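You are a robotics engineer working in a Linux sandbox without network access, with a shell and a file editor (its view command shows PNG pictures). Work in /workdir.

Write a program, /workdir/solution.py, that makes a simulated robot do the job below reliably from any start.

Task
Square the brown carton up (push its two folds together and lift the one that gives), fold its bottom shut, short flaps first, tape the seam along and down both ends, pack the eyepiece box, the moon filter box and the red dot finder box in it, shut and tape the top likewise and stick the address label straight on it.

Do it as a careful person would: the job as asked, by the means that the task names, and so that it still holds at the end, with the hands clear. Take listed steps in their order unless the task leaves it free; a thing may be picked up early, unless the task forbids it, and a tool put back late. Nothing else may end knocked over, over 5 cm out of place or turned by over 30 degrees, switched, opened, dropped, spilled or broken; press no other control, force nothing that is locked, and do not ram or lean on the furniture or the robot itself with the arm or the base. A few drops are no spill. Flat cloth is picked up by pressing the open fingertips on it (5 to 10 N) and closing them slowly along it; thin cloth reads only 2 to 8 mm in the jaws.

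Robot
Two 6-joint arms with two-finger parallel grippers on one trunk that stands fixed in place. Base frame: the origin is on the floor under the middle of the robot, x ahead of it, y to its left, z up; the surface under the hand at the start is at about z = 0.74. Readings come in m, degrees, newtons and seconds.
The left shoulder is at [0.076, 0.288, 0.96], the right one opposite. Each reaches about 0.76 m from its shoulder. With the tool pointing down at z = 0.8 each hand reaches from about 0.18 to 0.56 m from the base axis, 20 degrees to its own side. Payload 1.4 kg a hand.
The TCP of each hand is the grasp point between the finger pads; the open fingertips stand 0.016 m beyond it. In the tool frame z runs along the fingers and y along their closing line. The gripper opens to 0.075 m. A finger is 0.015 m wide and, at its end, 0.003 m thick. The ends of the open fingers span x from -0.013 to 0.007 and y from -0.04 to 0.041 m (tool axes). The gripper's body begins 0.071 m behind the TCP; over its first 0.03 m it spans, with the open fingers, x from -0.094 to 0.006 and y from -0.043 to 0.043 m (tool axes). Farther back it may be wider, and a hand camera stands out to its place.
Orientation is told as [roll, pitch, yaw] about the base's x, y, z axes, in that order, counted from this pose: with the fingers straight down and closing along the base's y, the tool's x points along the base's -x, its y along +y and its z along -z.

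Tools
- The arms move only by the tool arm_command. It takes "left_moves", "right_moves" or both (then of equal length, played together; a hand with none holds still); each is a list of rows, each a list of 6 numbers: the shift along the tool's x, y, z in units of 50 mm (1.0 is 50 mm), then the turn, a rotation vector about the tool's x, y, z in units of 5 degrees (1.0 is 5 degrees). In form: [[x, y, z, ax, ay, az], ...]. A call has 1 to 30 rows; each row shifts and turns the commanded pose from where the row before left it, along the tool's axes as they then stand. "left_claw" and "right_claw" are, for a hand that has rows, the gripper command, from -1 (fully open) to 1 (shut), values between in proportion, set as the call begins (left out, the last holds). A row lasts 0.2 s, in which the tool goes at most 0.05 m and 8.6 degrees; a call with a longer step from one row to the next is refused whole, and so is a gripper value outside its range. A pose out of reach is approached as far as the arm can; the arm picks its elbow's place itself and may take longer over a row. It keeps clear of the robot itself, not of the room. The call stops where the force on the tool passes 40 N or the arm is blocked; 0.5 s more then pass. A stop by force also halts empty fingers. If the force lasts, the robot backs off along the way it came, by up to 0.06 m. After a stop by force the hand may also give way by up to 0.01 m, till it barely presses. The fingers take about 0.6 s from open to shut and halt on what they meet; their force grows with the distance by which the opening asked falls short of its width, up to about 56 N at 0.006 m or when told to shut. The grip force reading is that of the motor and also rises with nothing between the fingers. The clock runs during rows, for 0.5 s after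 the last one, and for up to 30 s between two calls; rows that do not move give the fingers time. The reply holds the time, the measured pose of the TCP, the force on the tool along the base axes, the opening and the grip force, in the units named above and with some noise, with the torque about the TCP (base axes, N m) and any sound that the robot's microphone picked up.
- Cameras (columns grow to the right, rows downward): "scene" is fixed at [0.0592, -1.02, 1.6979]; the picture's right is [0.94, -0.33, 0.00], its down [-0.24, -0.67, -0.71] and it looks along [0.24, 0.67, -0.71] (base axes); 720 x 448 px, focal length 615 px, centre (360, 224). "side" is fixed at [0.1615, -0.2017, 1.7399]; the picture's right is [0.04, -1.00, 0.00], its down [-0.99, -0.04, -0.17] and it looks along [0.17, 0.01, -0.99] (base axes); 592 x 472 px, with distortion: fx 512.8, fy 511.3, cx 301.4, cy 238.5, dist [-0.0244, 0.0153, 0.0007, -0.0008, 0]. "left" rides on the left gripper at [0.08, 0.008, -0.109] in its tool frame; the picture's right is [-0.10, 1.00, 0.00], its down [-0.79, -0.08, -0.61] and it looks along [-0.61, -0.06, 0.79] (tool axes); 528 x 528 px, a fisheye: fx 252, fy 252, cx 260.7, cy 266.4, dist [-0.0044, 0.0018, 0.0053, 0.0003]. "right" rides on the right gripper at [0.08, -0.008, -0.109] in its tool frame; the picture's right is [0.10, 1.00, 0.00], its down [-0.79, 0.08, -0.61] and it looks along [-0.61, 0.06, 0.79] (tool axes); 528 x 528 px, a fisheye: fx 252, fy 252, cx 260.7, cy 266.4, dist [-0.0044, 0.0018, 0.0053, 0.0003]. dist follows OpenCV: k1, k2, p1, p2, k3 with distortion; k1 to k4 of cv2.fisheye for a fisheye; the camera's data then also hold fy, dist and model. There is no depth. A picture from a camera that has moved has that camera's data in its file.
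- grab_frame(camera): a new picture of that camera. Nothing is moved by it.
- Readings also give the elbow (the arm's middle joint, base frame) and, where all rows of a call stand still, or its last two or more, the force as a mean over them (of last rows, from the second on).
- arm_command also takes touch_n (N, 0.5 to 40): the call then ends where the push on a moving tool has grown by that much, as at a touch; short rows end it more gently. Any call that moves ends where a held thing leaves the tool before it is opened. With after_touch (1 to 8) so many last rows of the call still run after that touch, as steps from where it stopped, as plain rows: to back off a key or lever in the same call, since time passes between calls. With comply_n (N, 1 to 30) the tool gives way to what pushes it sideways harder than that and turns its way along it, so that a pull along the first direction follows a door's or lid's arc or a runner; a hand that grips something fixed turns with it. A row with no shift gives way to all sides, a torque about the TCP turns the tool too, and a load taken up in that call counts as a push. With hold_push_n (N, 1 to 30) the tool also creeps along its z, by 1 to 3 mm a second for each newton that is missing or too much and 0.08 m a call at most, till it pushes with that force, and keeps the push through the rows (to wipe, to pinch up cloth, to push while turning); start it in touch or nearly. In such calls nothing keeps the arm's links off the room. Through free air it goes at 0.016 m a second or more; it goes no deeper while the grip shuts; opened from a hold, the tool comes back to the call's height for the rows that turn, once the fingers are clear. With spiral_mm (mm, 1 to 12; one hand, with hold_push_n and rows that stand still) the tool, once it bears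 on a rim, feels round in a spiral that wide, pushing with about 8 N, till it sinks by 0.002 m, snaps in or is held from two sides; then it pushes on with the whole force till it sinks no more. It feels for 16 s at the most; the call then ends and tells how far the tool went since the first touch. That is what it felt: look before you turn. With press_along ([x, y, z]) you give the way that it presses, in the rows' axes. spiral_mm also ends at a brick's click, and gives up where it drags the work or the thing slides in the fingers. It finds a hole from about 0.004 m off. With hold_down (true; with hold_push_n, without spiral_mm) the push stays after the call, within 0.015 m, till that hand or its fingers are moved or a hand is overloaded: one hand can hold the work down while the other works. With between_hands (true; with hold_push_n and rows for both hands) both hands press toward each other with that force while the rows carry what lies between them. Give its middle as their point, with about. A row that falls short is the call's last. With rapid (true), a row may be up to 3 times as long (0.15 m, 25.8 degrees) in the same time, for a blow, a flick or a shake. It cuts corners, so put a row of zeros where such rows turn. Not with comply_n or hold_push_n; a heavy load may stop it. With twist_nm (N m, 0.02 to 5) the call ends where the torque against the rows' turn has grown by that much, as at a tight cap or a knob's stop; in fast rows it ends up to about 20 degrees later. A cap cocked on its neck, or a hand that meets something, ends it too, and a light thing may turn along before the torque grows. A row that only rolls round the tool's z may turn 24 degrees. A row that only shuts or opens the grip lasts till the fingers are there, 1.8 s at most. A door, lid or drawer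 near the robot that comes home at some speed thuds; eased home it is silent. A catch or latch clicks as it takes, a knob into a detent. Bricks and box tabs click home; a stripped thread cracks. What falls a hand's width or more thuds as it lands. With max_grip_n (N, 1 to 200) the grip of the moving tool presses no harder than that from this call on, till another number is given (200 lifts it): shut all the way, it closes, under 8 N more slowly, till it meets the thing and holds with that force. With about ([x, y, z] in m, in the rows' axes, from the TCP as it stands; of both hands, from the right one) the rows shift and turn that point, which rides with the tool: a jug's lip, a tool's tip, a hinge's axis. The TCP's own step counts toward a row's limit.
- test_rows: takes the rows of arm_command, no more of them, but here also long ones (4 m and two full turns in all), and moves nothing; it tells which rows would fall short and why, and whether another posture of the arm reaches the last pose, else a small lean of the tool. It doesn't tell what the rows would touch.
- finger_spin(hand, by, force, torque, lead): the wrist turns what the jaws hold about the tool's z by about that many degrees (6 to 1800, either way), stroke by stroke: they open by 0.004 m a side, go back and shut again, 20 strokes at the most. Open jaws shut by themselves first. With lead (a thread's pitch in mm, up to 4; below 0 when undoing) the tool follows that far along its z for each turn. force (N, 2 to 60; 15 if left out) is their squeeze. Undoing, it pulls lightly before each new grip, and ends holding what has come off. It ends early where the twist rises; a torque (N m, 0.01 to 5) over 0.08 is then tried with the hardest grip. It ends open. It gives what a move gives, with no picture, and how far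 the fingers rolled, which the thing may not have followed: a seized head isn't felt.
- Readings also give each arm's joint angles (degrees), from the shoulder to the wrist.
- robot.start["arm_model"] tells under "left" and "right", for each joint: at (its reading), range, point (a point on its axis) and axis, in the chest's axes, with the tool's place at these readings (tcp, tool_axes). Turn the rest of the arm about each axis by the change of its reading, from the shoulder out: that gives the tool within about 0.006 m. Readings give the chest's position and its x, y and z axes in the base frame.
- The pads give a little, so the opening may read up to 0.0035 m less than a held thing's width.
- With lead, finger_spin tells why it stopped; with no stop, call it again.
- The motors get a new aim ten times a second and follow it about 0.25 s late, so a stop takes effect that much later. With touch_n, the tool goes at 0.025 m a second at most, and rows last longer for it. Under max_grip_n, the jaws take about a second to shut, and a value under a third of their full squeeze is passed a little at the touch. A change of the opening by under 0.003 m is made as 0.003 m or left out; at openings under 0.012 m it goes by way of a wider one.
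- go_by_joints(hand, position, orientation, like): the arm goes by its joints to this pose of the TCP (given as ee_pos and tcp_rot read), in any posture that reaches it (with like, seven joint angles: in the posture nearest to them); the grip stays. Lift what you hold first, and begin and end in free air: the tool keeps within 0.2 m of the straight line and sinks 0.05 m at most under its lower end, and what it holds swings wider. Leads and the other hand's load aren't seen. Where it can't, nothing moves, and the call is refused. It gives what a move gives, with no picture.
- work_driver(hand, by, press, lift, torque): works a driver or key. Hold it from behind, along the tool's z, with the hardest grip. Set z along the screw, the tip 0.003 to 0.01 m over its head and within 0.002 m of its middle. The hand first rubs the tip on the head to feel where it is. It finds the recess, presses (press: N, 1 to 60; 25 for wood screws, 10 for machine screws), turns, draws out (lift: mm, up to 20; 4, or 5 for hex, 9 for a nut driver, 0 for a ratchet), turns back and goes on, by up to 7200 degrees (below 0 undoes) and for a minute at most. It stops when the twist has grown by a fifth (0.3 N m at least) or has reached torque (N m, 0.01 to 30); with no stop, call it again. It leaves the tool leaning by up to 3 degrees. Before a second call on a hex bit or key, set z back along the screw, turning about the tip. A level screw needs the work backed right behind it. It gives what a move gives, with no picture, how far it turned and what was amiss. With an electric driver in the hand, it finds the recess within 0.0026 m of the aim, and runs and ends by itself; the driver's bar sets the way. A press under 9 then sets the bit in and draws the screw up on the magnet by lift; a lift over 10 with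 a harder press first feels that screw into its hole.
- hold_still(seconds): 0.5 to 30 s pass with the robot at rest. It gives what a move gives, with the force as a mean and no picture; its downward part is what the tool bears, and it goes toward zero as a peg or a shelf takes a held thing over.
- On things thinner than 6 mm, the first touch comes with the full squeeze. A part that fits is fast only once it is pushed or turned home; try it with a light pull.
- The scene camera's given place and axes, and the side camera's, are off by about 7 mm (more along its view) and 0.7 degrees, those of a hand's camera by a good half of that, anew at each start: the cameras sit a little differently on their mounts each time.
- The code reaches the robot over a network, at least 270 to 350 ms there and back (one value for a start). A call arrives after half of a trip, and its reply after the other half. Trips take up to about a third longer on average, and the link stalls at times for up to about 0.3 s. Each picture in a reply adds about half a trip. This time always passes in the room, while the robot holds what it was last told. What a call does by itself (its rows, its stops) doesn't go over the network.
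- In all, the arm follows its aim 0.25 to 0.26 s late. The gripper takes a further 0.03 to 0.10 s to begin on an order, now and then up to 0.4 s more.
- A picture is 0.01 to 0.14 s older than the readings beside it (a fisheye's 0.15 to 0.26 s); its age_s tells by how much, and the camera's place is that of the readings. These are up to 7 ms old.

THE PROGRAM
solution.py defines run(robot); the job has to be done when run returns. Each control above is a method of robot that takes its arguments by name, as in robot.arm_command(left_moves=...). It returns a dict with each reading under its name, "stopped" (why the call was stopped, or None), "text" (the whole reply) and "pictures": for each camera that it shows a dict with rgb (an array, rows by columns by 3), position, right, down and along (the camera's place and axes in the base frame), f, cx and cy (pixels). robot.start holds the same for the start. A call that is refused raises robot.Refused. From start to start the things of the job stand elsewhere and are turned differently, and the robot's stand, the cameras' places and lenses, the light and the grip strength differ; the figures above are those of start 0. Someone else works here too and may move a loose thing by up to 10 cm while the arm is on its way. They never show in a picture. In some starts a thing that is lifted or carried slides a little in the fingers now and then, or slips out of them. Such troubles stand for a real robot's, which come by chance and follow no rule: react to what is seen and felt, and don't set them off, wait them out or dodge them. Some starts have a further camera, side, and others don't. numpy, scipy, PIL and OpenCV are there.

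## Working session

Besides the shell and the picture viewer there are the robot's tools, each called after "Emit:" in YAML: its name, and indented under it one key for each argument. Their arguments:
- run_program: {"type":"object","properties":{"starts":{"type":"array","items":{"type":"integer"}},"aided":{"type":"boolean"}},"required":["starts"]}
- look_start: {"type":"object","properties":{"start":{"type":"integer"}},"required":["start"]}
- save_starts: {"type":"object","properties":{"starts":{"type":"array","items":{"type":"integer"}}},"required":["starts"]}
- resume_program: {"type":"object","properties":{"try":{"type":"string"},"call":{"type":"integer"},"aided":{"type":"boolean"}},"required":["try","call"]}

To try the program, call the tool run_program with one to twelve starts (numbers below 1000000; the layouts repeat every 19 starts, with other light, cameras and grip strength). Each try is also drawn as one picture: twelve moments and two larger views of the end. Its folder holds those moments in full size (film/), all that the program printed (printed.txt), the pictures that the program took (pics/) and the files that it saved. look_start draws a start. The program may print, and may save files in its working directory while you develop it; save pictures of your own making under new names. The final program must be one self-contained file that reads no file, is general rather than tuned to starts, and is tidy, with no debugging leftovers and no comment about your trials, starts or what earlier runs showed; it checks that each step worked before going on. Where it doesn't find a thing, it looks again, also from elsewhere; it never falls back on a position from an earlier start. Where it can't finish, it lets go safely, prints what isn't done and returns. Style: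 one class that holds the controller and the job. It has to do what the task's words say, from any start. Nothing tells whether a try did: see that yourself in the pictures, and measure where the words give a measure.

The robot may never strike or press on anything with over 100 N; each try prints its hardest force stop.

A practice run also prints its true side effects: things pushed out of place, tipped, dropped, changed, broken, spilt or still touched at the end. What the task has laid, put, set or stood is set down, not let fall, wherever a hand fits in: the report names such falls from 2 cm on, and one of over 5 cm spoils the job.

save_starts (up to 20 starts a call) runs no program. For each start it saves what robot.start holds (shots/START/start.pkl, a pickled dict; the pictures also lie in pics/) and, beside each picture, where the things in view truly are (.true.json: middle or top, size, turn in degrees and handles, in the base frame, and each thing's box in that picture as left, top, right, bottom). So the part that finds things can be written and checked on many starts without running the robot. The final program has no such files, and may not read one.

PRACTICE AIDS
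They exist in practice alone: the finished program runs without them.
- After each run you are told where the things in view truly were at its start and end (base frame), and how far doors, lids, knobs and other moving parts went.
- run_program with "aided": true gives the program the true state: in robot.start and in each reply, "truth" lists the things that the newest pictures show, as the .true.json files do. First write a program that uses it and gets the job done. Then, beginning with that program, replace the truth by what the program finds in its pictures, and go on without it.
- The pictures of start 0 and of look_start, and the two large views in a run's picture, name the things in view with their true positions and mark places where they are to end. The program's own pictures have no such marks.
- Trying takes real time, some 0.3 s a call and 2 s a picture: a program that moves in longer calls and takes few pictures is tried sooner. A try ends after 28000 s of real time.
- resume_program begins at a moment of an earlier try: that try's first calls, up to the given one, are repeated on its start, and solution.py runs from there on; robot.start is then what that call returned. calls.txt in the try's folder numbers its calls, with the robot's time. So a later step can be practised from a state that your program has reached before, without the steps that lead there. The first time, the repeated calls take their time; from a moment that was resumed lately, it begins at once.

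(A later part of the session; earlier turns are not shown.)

```bash
cd /workdir; ls; wc -l src/*.py dev/*.py
```

```text
dev
pics
runs
shots
solution.py
src
start0
tools
v
   194 src/a_geometry.py
   114 src/b_things.py
   341 src/c_vision.py
     4 dev/build.py
   131 dev/core.py
    45 dev/dry.py
    23 dev/flipsearch.py
   124 dev/geo.py
    21 dev/holdsearch.py
    27 dev/hs2.py
   649 dev/job.py
    34 dev/lab.py
    15 dev/pick.py
    57 dev/steps.py
    28 dev/tapesearch.py
    96 dev/vis.py
    83 dev/world.py
  1986 total
```

```bash
cd /workdir; cat src/a_geometry.py src/b_things.py
```

```text
"""Erects a flat carton, tapes its bottom, packs it, tapes its top and labels it.

Lengths are in metres, forces in newtons, joint angles in radians and all other angles in degrees.
"""
import copy
import itertools
from collections import namedtuple

import cv2
import numpy as np
from scipy.spatial.transform import Rotation

X, Y, Z = np.eye(3)
LEFT, RIGHT = HANDS = ("left", "right")
SIDE = {LEFT: 1, RIGHT: -1}
TABLE = 0.74


# ---------------------------------------------------------------- geometry

Box = namedtuple("Box", "centre half axes")


def vec(*values):
    return np.array(values, float)


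def norm(v):
    return np.linalg.norm(v, axis=-1)


def dot(a, b):
    return (a * b).sum(-1)


def unit(v):
    return v / (norm(v)[..., None] + 1e-12)


def cos(degrees):
    return np.cos(np.radians(degrees))


def sin(degrees):
    return np.sin(np.radians(degrees))


def heading(yaw):
    return vec(cos(yaw), sin(yaw), 0)


def turn(axis, degrees):
    return Rotation.from_rotvec(np.multiply.outer(np.radians(degrees), axis)).as_matrix()


def wrapped(degrees, period=360):
    return (degrees + period / 2) % period - period / 2


def block(centre, size, axes=np.eye(3)):
    return Box(vec(*centre), vec(*size) / 2, axes)


def placed(boxes, origin, axes):
    return [Box(origin + axes @ box.centre, box.half, axes @ box.axes) for box in boxes]


def distance(points, boxes):
    """Signed distance from each point to the nearest box."""
    points = np.asarray(points, np.float32)
    nearest = np.full(points.shape[:-1], 1.0, np.float32)
    flat = points.reshape(-1, 3).T
    for centre, half, axes in boxes:
        beyond = np.abs(np.float32(axes.T) @ flat - np.float32(centre @ axes)[:, None]) - np.float32(half)[:, None]
        gap = np.sqrt((np.maximum(beyond, 0) ** 2).sum(0)) + np.minimum(beyond.max(0), 0)
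        nearest = np.minimum(nearest, gap.reshape(nearest.shape))
    return nearest


def hidden(points, eye, boxes):
    """Whether a box stands between the eye and each point."""
    result = np.zeros(len(points), bool)
    for centre, half, axes in boxes:
        start, way = (eye - centre) @ axes, (points - eye) @ axes + 1e-12
        inner = np.maximum(half - 0.0002, 0)
        near, far = (-inner - start) / way, (inner - start) / way
        enter, leave = np.minimum(near, far).max(1), np.maximum(near, far).min(1)
        result |= (enter < leave) & (enter < 1) & (leave > 0)
    return result


# ---------------------------------------------------------------- the arms

JOINT_RANGE = np.radians([[-148, 173], [-88, 118], [2, 175], [-88, 88], [2, 178], [-118, 118]])
JOINT_STIFFNESS = vec(80, 80, 80, 10, 10, 10)
UPPER_ARM, FOREARM, FOREARM_KINK = 0.264, 0.2522, np.radians(13.75)
TOOL_DOWN = np.diag([-1.0, 1.0, -1.0])
TIP = 0.016
OPEN = 0.075

Arm = namedtuple("Arm", "tcp axes pivots spindles")


def forward(hand, joints):
    """The tool's pose and each joint's place and axis, for one or many sets of joint angles."""
    side = SIDE[hand]
    q = np.moveaxis(joints, -1, 0)[..., None]
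    out = X * np.cos(q[0]) - side * Y * np.sin(q[0])
    across = np.cross(Z, out)

    def pitched(angle):
        return out * np.sin(angle) + Z * np.cos(angle)

    base = vec(0.06, 0.3 * side, 0.96) + 0 * out
    shoulder = base + 0.02 * out
    elbow = shoulder + UPPER_ARM * pitched(q[1])
    wrist = elbow + FOREARM * pitched(q[1] + q[2] - FOREARM_KINK)
    link = pitched(q[1] + q[2] + q[3])
    head = wrist + 0.074 * link
    z = link * np.sin(q[4]) - side * across * np.cos(q[4])
    unrolled = np.cross(across, link)
    x = unrolled * np.cos(q[5]) - side * np.cross(z, unrolled) * np.sin(q[5])
    return Arm(head + 0.1663 * z + 0.044 * x, np.stack([x, np.cross(z, x), z], -1),
               np.stack([base, shoulder, elbow, wrist, head, head], -2),
               np.stack([-side * Z + 0 * out, across, across, across, -side * unrolled, -side * z], -2))


def inverse(hand, tcp, axes):
    """Joint angles for one or many tool poses; NaN where the arm is too short."""
    side = SIDE[hand]
    x, z = axes[..., 0], axes[..., 2]
    head = tcp - 0.1663 * z - 0.044 * x - vec(0.06, 0.3 * side, 0.96)
    out = unit(head * vec(1, 1, 0))
    across = np.cross(Z, out)
    pitch = (np.arctan2(dot(z, out), z[..., 2]) + 1) % (2 * np.pi) - 1
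    reach, rise = dot(head, out) - 0.02 - 0.074 * np.sin(pitch), head[..., 2] - 0.074 * np.cos(pitch)
    with np.errstate(invalid="ignore"):
        bend = np.arccos((reach ** 2 + rise ** 2 - UPPER_ARM ** 2 - FOREARM ** 2) / (2 * UPPER_ARM * FOREARM))
    lift = np.arctan2(reach, rise) - np.arctan2(FOREARM * np.sin(bend), UPPER_ARM + FOREARM * np.cos(bend))
    unrolled = np.cross(across, out * np.sin(pitch)[..., None] + Z * np.cos(pitch)[..., None])
    return np.stack([-side * np.arctan2(out[..., 1], out[..., 0]), lift, bend + FOREARM_KINK,
                     pitch - lift - bend - FOREARM_KINK, np.arccos(np.clip(-side * dot(z, across), -1, 1)),
                     -side * np.arctan2(dot(x, np.cross(z, unrolled)), dot(x, unrolled))], -1)


def leeway(joints):
    """Degrees to the nearest joint limit or to the stretched elbow."""
    room = np.minimum(joints - JOINT_RANGE[:, 0], JOINT_RANGE[:, 1] - joints)
    room[..., 2] -= FOREARM_KINK + 0.1
    return np.degrees(np.nan_to_num(room.min(-1), nan=-1))


def levers(arm, point):
    """How fast a point on the hand moves with each joint."""
    return np.cross(arm.spindles, point[..., None, :] - arm.pivots)


def fingertip(axes, way, width=0.0):
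    """The fingertips' foremost point along a way, from the TCP."""
    corners = [(x, y * (width / 2 + 0.003), TIP) for x in (-0.013, 0.007) for y in (-1, 1)]
    corners = vec(*corners) @ np.swapaxes(axes, -1, -2)
    weight = np.exp(corners @ unit(way) / 0.0007)[..., None]
    return (weight * corners).sum(-2) / weight.sum(-2)


def hand_spheres(hand, width):
    """Spheres (x, y, z, radius; tool frame) that fill the fingers, the gripper's body and the camera."""
    spheres = []
    for depth, count in ((0.08, 2), (0.18, 3), (0.3, 3), (0.45, 4), (0.62, 4), (0.8, 5), (1.0, 5)):
        radius = 0.0015 + 0.0115 * depth
        for x, side in itertools.product(np.linspace(0.007 - radius, -0.007 - 0.080 * depth ** 1.25, count), (-1, 1)):
            spheres.append((x, side * (width / 2 + radius), 0.0145 - 0.0725 * depth, min(radius, 0.013 + 0.05 * x)))
    spheres += [(x, y, -0.074, 0.014) for x in np.linspace(-0.008, -0.081, 4) for y in np.linspace(-0.034, 0.034, 4)]
    spheres += [(-0.044, 0, z, 0.03) for z in (-0.1, -0.135, -0.17)]
    spheres += [(x, 0.008 * SIDE[hand], -0.12, 0.008) for x in np.linspace(0, 0.06, 5)]
    return vec(*spheres, (0.088, 0.008 * SIDE[hand], -0.117, 0.019))


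def arm_spheres(hand, joints, tool):
    """Centres and radii of spheres that fill the whole arm, with the given ones on its tool."""
    arm = forward(hand, joints)
    _, shoulder, elbow, wrist, head, _ = np.moveaxis(arm.pivots, -2, 0)
    across, outward = arm.spindles[..., 1, :], SIDE[hand] * arm.spindles[..., 4, :]
    knee = elbow + 0.058 * np.cross(unit(wrist - elbow), across) + 0.014 * unit(wrist - elbow)
    links = [(head + 0.045 * outward, head + 0.072 * outward, 2, 0.034), (wrist, head + 0.05 * outward, 2, 0.036),
             (knee, wrist, 7, 0.04), (shoulder, elbow, 6, 0.045)]
    centres = [np.linspace(start, end, count, axis=-2) for start, end, count, _ in links]
    radii = [np.full(count, radius) for _, _, count, radius in links]
    carried = arm.tcp[..., None, :] + tool[:, :3] @ np.swapaxes(arm.axes, -1, -2)
    return np.concatenate([carried] + centres, -2), np.concatenate([tool[:, 3]] + radii)


MOUNT = block((0.03, 0, 0.8175), (0.26, 0.84, 0.055))


# ---------------------------------------------------------------- the things

LENGTH, WIDTH, HEIGHT, FLAP, PLY = 0.21, 0.15, 0.101, 0.075, 0.0035
HINGE = (0.051, 0.047)
GOODS = {"red dot finder box": ((0.04, 0.1, 0.04), "orange"),
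         "eyepiece box": ((0.044, 0.075, 0.044), "blue"),
         "moon filter box": ((0.045, 0.05, 0.025), "green")}
BOARD = (0.19, 0.12, 0.009)
LABEL = (0.076, 0.114, 0.0006)
REEL, ROLLER = vec(0.036, 0.01, 0), vec(0.1415, -0.05, 0)


def carton_parts(corner, *flaps):
    """Four walls, four upper flaps and four lower flaps, each four in the order -y, +x, +y, -x."""
    half_side = WIDTH / 2 * heading(corner)
    corners = [x * LENGTH / 2 * X + y * half_side for x, y in ((-1, -1), (1, -1), (1, 1), (-1, 1))]
    parts = [None] * 12
    for i in range(4):
        start, end = corners[i], corners[(i + 1) % 4]
        middle, along, span = (start + end) / 2, unit(end - start), norm(end - start)
        out = vec(along[1], -along[0], 0)
        parts[i] = block(middle + out * PLY / 2, (span, PLY, HEIGHT), np.column_stack([along, -out, Z]))
        for index, up in ((i, Z), (4 + i, -Z)):
            way, face = up * cos(flaps[index]) - out * sin(flaps[index]), out * cos(flaps[index]) + up * sin(flaps[index])
            parts[4 + index] = block(middle + HINGE[i % 2] * up + FLAP / 2 * way + PLY / 2 * face,
                                     (span - 0.008, PLY, FLAP), np.column_stack([along, face, way]))
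    return parts


def drum(centre, radius, height, count):
    width = 2 * radius * np.tan(np.pi / 2 / count)
    return [block(centre, (2 * radius, width, height), turn(Z, 180 * i / count)) for i in range(count)]


def solid(*size):
    return [block((0, 0, 0), size)]


def gun_parts():
    return [block((-0.088, -0.017, 0), (0.128, 0.02, 0.03)), *drum(REEL, 0.052, 0.047, 6),
            *drum(REEL, 0.035, 0.053, 5), block(ROLLER, (0.022, 0.022, 0.052))]


def feeder_parts():
    return [block((0, 0, 0), LABEL), block((0, 0.029, -0.039), (0.117, 0.107, 0.072))]


def sign_parts():
    return [block((0.074, 0, 0.128), (0.002, 0.418, 0.296), turn(Y, 30))]


def table_parts():
    return [block((0.5, -0.4, -0.02), (1.0, 1.6, 0.04))]


class Thing:
    """Boxes with a state: x, y, z, yaw, pitch, roll and the numbers that its shape depends on."""

    def __init__(self, parts, position, yaw=0, pitch=0, roll=0, shape=(), colour=None):
        self.parts, self.colour = parts, colour
        self.state = vec(*position, yaw, pitch, roll, *shape)

    @property
    def centre(self):
        return self.state[:3].copy()

    @property
    def yaw(self):
        return self.state[3]

    @property
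    def axes(self):
        return Rotation.from_euler("ZYX", self.state[3:6], degrees=True).as_matrix()

    @property
    def boxes(self):
        return placed(self.parts(*self.state[6:]), self.centre, self.axes)

    def changed(self, index, values):
        other = copy.copy(self)
        other.state = self.state.copy()
        other.state[index] = values
        return other

    def posed(self, centre, axes):
        return self.changed(slice(6), np.r_[centre, Rotation.from_matrix(axes).as_euler("ZYX", degrees=True)])


class Outline:
    """Points along the edges of a thing, which follow it when its state changes."""

    def __init__(self, thing, step):
        boxes, rows = thing.boxes, []
        for (index, box), axis in itertools.product(enumerate(boxes), range(3)):
            count = int(2 * box.half[axis] / step + 0.3)
            along, first, second = np.roll(np.eye(3), -axis, 0)
            for a, b, i in itertools.product((-first, first), (-second, second), range(count)):
                rows.append((index, a + b + along * ((2 * i + 1) / count - 1), along, a, b))
        self.owner = np.array([row[0] for row in rows])
        self.local = np.array([row[1:] for row in rows])
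        points = self.of(thing)[:, 0]
        free = np.all([(self.owner == i) | (distance(points, [box]) > 0.0001) for i, box in enumerate(boxes)], 0)
        self.owner, self.local = self.owner[free], self.local[free]

    def of(self, thing):
        """For each point: its place, the way of its edge and the normals of the two faces that meet there."""
        centres, halves, axes = (np.array(column)[self.owner] for column in zip(*thing.boxes))
        edges = self.local.copy()
        edges[:, 0] *= halves
        edges = edges @ np.swapaxes(axes, 1, 2)
        edges[:, 0] += centres
        return edges
```

```bash
cd /workdir; cat src/c_vision.py
```

```text
# ---------------------------------------------------------------- pictures

COLOURS = {"blue": (200, 245, 0.35), "green": (100, 170, 0.3), "orange": (16, 29, 0.7), "red": (-15, 14, 0.5)}
FAINT_EDGE = 0.025


def sample(image, pixels):
    flat = np.float32(pixels).reshape(-1, 2)
    grid = np.vstack([flat, np.zeros((-len(flat) % 512 + 512, 2), np.float32)]).reshape(-1, 512, 2)
    values = cv2.remap(image, grid, None, cv2.INTER_LINEAR).reshape(-1, *image.shape[2:])
    return values[:len(flat)].reshape(pixels.shape[:-1] + image.shape[2:])


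def blur(image, sigma):
    return cv2.GaussianBlur(image, (0, 0), sigma)


def gradients(image):
    return [cv2.Sobel(image, -1, dx, 1 - dx, ksize=3, scale=1 / 8).reshape(*image.shape[:2], -1) for dx in (1, 0)]


class View:
    """A picture and its camera, whose true pose differs from the given one by a shift and a rotation vector."""

    def __init__(self, name, picture, joints):
        self.name, self.rgb, self.joints = name, picture["rgb"], joints
        self.fisheye = picture.get("model") == "fisheye"
        self.lens = vec(*picture.get("dist", [0] * 5))
        self.focus = vec(picture["f"], picture.get("fy", picture["f"]))
        self.middle = vec(picture["cx"], picture["cy"])
        self.given_eye = vec(*picture["position"])
        self.given_axes = Rotation.from_matrix(np.column_stack([picture[k] for k in ("right", "down", "along")]))
        self.error = np.zeros(6)
        self.gradient = gradients(blur(np.log(np.float32(self.rgb) + 15), 0.7))
        self.hsv = cv2.cvtColor(blur(np.float32(self.rgb) / 255, 0.7), cv2.COLOR_RGB2HSV)
        self.free, self.fields = None, {}

    @property
    def eye(self):
        return self.given_eye + self.error[:3]

    @property
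    def axes(self):
        return (Rotation.from_rotvec(self.error[3:]) * self.given_axes).as_matrix()

    def nudged(self, step):
        other = copy.copy(self)
        other.error = self.error + step
        return other

    def project(self, points):
        x, y, z = np.moveaxis((points - self.eye.astype(points.dtype)) @ self.axes.astype(points.dtype), -1, 0)
        k = self.lens.astype(points.dtype)
        if self.fisheye:
            radius = np.hypot(x, y) + 1e-9
            angle = np.arctan2(radius, z)
            scale = angle * np.polyval([k[3], k[2], k[1], k[0], 1], angle * angle) / radius
            x, y = x * scale, y * scale
        else:
            x, y = x / np.maximum(z, 0.01), y / np.maximum(z, 0.01)
            square = np.minimum(x * x + y * y, 2)
            scale = np.polyval([k[4], k[1], k[0], 1], square) + 2 * k[2] * y + 2 * k[3] * x
            x, y = x * scale + k[3] * square, y * scale + k[2] * square
        return np.stack([x, y], -1) * self.focus + self.middle

    def rays(self, pixels):
        """Directions, in the camera's own axes, that fall on the pixels."""
        guess = (pixels - self.middle) / self.focus
        for _ in range(6):
            angle = norm(guess)[:, None] if self.fisheye else np.arctan(norm(guess))[:, None]
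            rays = np.hstack([unit(guess) * np.sin(angle), np.cos(angle)])
            guess = guess + (pixels - self.project(self.eye + rays @ self.axes.T)) / self.focus
        return rays

    def mask(self, centres, radii):
        """Marks the pixels that are neither outside the lens's circle nor covered by the spheres."""
        self.free = np.zeros(self.rgb.shape[:2], np.uint8)
        self.free[4:-4, 4:-4] = 1
        if self.fisheye:
            self.free[norm(np.moveaxis(np.indices(self.free.shape)[::-1], 0, -1) - self.middle) > 1.07 * self.focus[0]] = 0
        far = norm(centres - self.eye)
        shown = (far > radii + 0.025) & ((centres - self.eye) @ self.axes[:, 2] > 0.1 * far)
        for (u, v), size in zip(self.project(centres[shown]), radii[shown] / far[shown] * self.focus[0]):
            cv2.circle(self.free, (int(u), int(v)), int(1.1 * size + 7), 0, -1)

    def sees(self, points, boxes=()):
        seen = sample(self.free, self.project(points)) > 0
        seen[seen] = ~hidden(points[seen], self.eye, boxes)
        return seen

    def sees_edges(self, edges, boxes):
        facing = dot(edges[:, 2:], (self.eye - edges[:, 0])[:, None]).max(1) > 0
        facing[facing] = self.sees(edges[facing, 0], boxes)
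        return facing

    def coloured(self, colour):
        hue, saturation, value = np.moveaxis(self.hsv, -1, 0)
        if colour == "white":
            return np.float32((saturation < 0.27) & (value > 0.6 * np.percentile(value, 98)))
        low, high, least = COLOURS[colour]
        return np.float32(((hue - low) % 360 < high - low) & (saturation > least) & (value > 0.08))

    def crossings(self, points, ways):
        """Pixels of edge points and the directions across their edges."""
        pixels = self.project(points)
        return pixels, unit(self.project(points + 0.002 * ways) - pixels)[..., ::-1] * vec(1, -1)

    def edge_fit(self, points, ways, colour, sigma):
        """How well the picture's edges, smeared by sigma pixels, run through the points along their ways."""
        if (colour, sigma) not in self.fields:
            across, down = gradients(0.3 * blur(self.coloured(colour), 1)) if colour else self.gradient
            weight = self.free / ((across ** 2 + down ** 2).sum(2) + 2 * FAINT_EDGE ** 2)
            field = np.dstack([(across ** 2 - down ** 2).sum(2) * weight, 2 * (across * down).sum(2) * weight])
            self.fields[colour, sigma] = (blur(field, sigma) - blur(field, 3 * sigma)) * sigma
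        pixels, normals = self.crossings(points, ways)
        field = sample(self.fields[colour, sigma], pixels)
        nx, ny = normals[..., 0], normals[..., 1]
        return field[..., 0] * (nx * nx - ny * ny) + field[..., 1] * 2 * nx * ny

    def nearest_edges(self, pixels, normals, reach):
        """Offset along each normal to the likeliest edge within reach, and its strength from 0 to 1."""
        offsets = np.arange(-reach - 1, reach + 1.1, 0.5 if reach < 4 else 1.0)
        tangents = normals[:, ::-1] * vec(1, -1)
        spots = (pixels[:, None, None] + offsets[:, None, None] * normals[:, None, None]
                 + vec(-3, 0, 3)[:, None] * tangents[:, None, None])
        gx, gy = (sample(image, spots) for image in self.gradient)
        nx, ny = np.float32(normals.T)[..., None, None, None]
        steep = np.maximum(norm((gx * nx + gy * ny).mean(2)) - 0.7 * norm(gx * ny - gy * nx).mean(2), 0)
        steep *= sample(self.free, spots[:, :, 1])
        before, here, after = steep[:, :-2], steep[:, 1:-1], steep[:, 2:]
        strength = ((here >= before) & (here > after)) * here ** 2 / (here ** 2 + FAINT_EDGE ** 2)
        strength *= np.exp(-0.5 * (offsets[1:-1] / (0.6 * reach)) ** 2)
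        vertex = 0.5 * (before - after) / np.minimum(before - 2 * here + after, -1e-9) * (offsets[1] - offsets[0])
        best = np.arange(len(pixels)), strength.argmax(1)
        return offsets[1:-1][best[1]] + np.clip(vertex[best], -1, 1), strength[best]


class Calibration:
    """For each arm the joints' offsets and the camera's mounting error, then the fixed camera's error."""

    FIRST = {LEFT: 0, RIGHT: 12, "scene": 24}

    def __init__(self):
        arm = np.r_[np.radians([0.7, 0.8, 0.8, 1.2, 1.3, 3]), [0.003] * 3, np.radians([0.35] * 3)]
        self.mean = np.zeros(30)
        self.spread = np.diag(np.r_[arm, arm, [0.007] * 3, np.radians([0.6] * 3)] ** 2)

    def offsets(self, hand):
        return self.mean[self.FIRST[hand]:][:6]

    def effect(self, view):
        """How the view's error depends on the calibration."""
        rows, first = np.zeros((6, 30)), self.FIRST[view.name]
        if view.name in HANDS:
            arm = forward(view.name, view.joints)
            rows[:, first:first + 6] = np.hstack([levers(arm, view.given_eye), arm.spindles]).T
            rows[:, first + 6:first + 12] = np.kron(np.eye(2), arm.axes)
        else:
            rows[:, first:] = np.eye(6)
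        return rows

    def update(self, effect, observed, noise):
        gain = self.spread @ effect.T @ np.linalg.inv(effect @ self.spread @ effect.T + noise)
        self.mean = self.mean + gain @ (observed - effect @ self.mean)
        self.spread = self.spread - gain @ effect @ self.spread

    def learn_mounting(self, views):
        """Finds the open fingertips, which stay dark in all pictures of one hand's camera."""
        view = views[0].nudged(-views[0].error)
        arm = forward(view.name, view.joints)
        brightest = np.max([each.hsv[..., 2] for each in views], 0)
        mounting = self.effect(view) * (np.arange(30) % 12 >= 6)
        for side in (-1, 1):
            tip = arm.tcp + arm.axes @ vec(0.007, side * (OPEN / 2 + 0.0015), TIP)
            expected = view.project(tip)
            u, v = expected.astype(int) - 18
            patch = cv2.resize(brightest[v:v + 44, u:u + 36], None, fx=4, fy=4, interpolation=cv2.INTER_CUBIC)
            dark = patch < (np.percentile(patch, 10) + np.median(patch[:24])) / 2
            labels = cv2.connectedComponents(np.uint8(dark))[1]
            rows, columns = np.nonzero(labels == np.argmax(np.bincount(labels[-1], dark[-1])))
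            found = vec(u + columns[rows < rows.min() + 8].mean() / 4 - 0.4, v + rows.min() / 4 - 1)
            if norm(found - expected) < 17:
                slopes = np.column_stack([view.nudged(step).project(tip) - expected for step in 1e-5 * np.eye(6)]) / 1e-5
                self.update(slopes @ mounting, found - expected, 0.7 ** 2 * np.eye(2))


class Sight:
    """Pictures of one unchanged scene, and what is known about their cameras' errors."""

    def __init__(self, views, calibration):
        self.views = views
        self.effect = np.vstack([calibration.effect(view) for view in views])
        slack = [np.r_[[0.0015] * 3, [0.005] * 3] * (1 if view.name in HANDS else 0.2) for view in views]
        self.slack = np.diag(np.concatenate(slack) ** 2)
        self.certainty = np.linalg.inv(self.effect @ calibration.spread @ self.effect.T + self.slack)
        self.errors = self.effect @ calibration.mean
        self.views = self.with_errors(self.errors)

    def with_errors(self, errors):
        return [view.nudged(error - view.error) for view, error in zip(self.views, errors.reshape(-1, 6))]

    def teach(self, calibration):
        calibration.update(self.effect, self.errors, self.slack)

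    @staticmethod
    def solve(certainty, drift, slopes, misses, weights, scale):
        """One robust Gauss-Newton step; drift is how far the unknowns already are from their prior."""
        step = np.zeros(len(drift))
        for _ in range(4):
            weighted = slopes.T * (weights / (1 + ((misses - slopes @ step) / scale) ** 2) ** 2)
            total = weighted @ slopes + certainty
            step = np.linalg.solve(total, weighted @ misses - certainty @ drift)
        return step, total

    def tie(self):
        """Turns the views so that the rays to the same features meet."""
        finder, features, pairs = cv2.SIFT_create(900, contrastThreshold=0.015), [], []
        for view in self.views:
            points, looks = finder.detectAndCompute(cv2.cvtColor(view.rgb, cv2.COLOR_RGB2GRAY),
                                                    cv2.erode(view.free, np.ones((7, 7), np.uint8)))
            pixels = vec(*[point.pt for point in points]) - 0.25
            features.append((pixels, view.rays(pixels), np.sqrt(looks / looks.sum(1, keepdims=True))))
        for (i, a), (j, b) in itertools.combinations(enumerate(features), 2):
            unlike = 1 - a[2] @ b[2].T
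            match, two = unlike.argmin(1), np.partition(unlike, 1, axis=1)[:, :2]
            good = (two[:, 0] < 0.6 * two[:, 1]) & (unlike.argmin(0)[match] == np.arange(len(match)))
            good &= norm(a[0] - b[0][match]) > 5
            if good.any() and norm(self.views[i].eye - self.views[j].eye) > 0.05:
                pairs.append((i, j, a[1][good], b[1][match[good]]))

        def skew(first, second, first_rays, second_rays):
            base, a, b = unit(second.eye - first.eye), first_rays @ first.axes.T, second_rays @ second.axes.T
            return 250 * dot(np.cross(base, a), b) / np.sqrt(2 - (a @ base) ** 2 - (b @ base) ** 2)

        errors, steps = self.errors, 1e-6 * np.eye(6)
        for scale in (16, 10, 6, 3, 1.5, 1.5):
            views, slopes, misses, weights = self.with_errors(errors), [], [], []
            for i, j, *rays in pairs:
                miss = skew(views[i], views[j], *rays)
                slope = np.zeros((len(miss), len(views), 6))
                slope[:, i] = np.transpose([skew(views[i].nudged(step), views[j], *rays) - miss for step in steps])
                slope[:, j] = np.transpose([skew(views[i], views[j].nudged(step), *rays) - miss for step in steps])
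                slopes.append(slope.reshape(len(miss), -1) / 1e-6)
                misses.append(-miss)
                weights.append(np.full(len(miss), 1 / scale ** 2 / (1 + len(miss) / 20)))
            step, total = self.solve(self.certainty, errors - self.errors, np.vstack(slopes), np.concatenate(misses),
                                     np.concatenate(weights), scale)
            errors = errors + step
        self.errors, self.certainty, self.views = errors, total, self.with_errors(errors)

    def share(self, points, colour, boxes=()):
        """The share of the sightings of the points in which they have the colour."""
        seen = [sample(view.coloured(colour), view.project(points[view.sees(points, boxes)])) for view in self.views]
        return np.concatenate(seen + [[0]]).mean()

    def spot(self, colour, radius, low, high):
        """The place within the bounds that has the colour, that far around, in the most views."""
        grid = np.mgrid[tuple(slice(a, b + 1e-6, 0.008) for a, b in zip(low, high))].reshape(3, -1).T
        votes, voters = 0, 0.5
        for view in self.views:
            pixels = view.project(grid)
            size = radius * view.focus[0] / np.clip(norm((vec(*low) + high) / 2 - view.eye), 0.3, 2)
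            free = sample(view.free, pixels)
            votes, voters = votes + free * sample(blur(view.coloured(colour), 0.6 * size), pixels), voters + free
        return grid[np.argmax(votes / voters)]

    def search(self, thing, spans, others=(), count=3):
        """Likely places of the thing within (x, y, yaw) of where it is, best first."""
        size = max(norm(box.centre - thing.centre) + norm(box.half) for box in thing.boxes)
        edges = Outline(thing, np.clip(size / 8, 0.008, 0.05)).of(thing)
        shifts = [np.linspace(-span, span, 2 * int(span / 0.008) + 1) for span in spans[:2]]
        shifts = np.float32([(x, y, 0) for x, y in itertools.product(*shifts)])
        yaws = np.linspace(-spans[2], spans[2], 2 * int(np.radians(spans[2]) * size / 0.012) + 1)
        scores = np.zeros((len(yaws), len(shifts)))
        for row, yaw in zip(scores, yaws):
            twist, turned = turn(Z, yaw), thing.changed(3, thing.yaw + yaw)
            moved = edges @ twist.T
            moved[:, 0] += thing.centre - twist @ thing.centre
            for view in self.views:
                seen = np.float32(moved[view.sees_edges(moved, turned.boxes + list(others))])
                sigma = max(1.5, round(0.0045 * view.focus[0] / norm(thing.centre - view.eye)))
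                row += view.edge_fit(seen[:, 0] + shifts[:, None], seen[:, 1], thing.colour, sigma).sum(1)
        found = []
        for _ in range(count):
            i, j = np.unravel_index(scores.argmax(), scores.shape)
            found.append(thing.changed(slice(4), np.r_[thing.centre + shifts[j], thing.yaw + yaws[i]]))
            scores[np.ix_(np.radians(abs(yaws - yaws[i])) * size < 0.02, norm(shifts - shifts[j]) < 0.015)] = -np.inf
        return found

    def fit(self, things, spreads, others=(), reaches=(6, 4, 3, 2), keep=False):
        """Fits things and cameras to the edges. Returns the things and how much of each one's outline was found."""
        outlines = [Outline(thing, 0.009) for thing in things]
        free = [np.flatnonzero(spread) for spread in spreads]
        firsts = np.cumsum([len(self.errors)] + [len(indices) for indices in free])
        prior = np.concatenate([self.errors] + [thing.state[indices] for thing, indices in zip(things, free)])
        certainty = np.diag(np.concatenate([0 * self.errors] + [vec(*s)[i] ** -2 for s, i in zip(spreads, free)]))
        certainty[:firsts[0], :firsts[0]] = self.certainty
        unknowns = prior
        for reach in reaches:
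            views = self.with_errors(unknowns[:firsts[0]])
            boxes = [box for thing in things for box in thing.boxes] + list(others)
            slopes, misses, weights, scores = [], [], [], []
            for thing, outline, indices, first in zip(things, outlines, free, firsts):
                edges, found = outline.of(thing), [[0] * 10]
                moved = [outline.of(thing.changed(i, thing.state[i] + 1e-5))[:, 0] for i in indices]
                for k, view in enumerate(views):
                    seen = view.sees_edges(edges, boxes)
                    if seen.sum() < 5:
                        continue
                    points = edges[seen, 0]
                    pixels, normals = view.crossings(points, edges[seen, 1])
                    miss, strength = view.nearest_edges(pixels, normals, reach)
                    slope = np.zeros((len(points), len(prior)))
                    for column, step in enumerate(1e-5 * np.eye(6), 6 * k):
                        slope[:, column] = dot(view.nudged(step).project(points) - pixels, normals) / 1e-5
                    for column, places in enumerate(moved, first):
                        slope[:, column] = dot(view.project(places[seen]) - pixels, normals) / 1e-5
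                    slopes.append(slope)
                    misses.append(miss)
                    weights.append(strength * 0.3)
                    found.append(strength)
                scores.append(np.concatenate(found).mean())
            if not slopes:
                return things, scores
            step, total = self.solve(certainty, unknowns - prior, np.vstack(slopes), np.concatenate(misses),
                                     np.concatenate(weights), reach / 2.5)
            unknowns = unknowns + step
            things = [thing.changed(i, unknowns[first:][:len(i)]) for thing, i, first in zip(things, free, firsts)]
        if keep:
            self.errors = unknowns[:firsts[0]]
            self.certainty = np.linalg.inv(np.linalg.inv(total)[:firsts[0], :firsts[0]])
            self.views = self.with_errors(self.errors)
        return things, scores

    def locate(self, thing, spans, spread, others=(), count=3):
        """The best fit of the thing within (x, y, yaw) of where it is, and its score."""
        fits = [self.fit([guess], [spread], others) for guess in self.search(thing, spans, others, count)]
        (best,), (score,) = max(fits, key=lambda fit: fit[1])
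        return best, score
```

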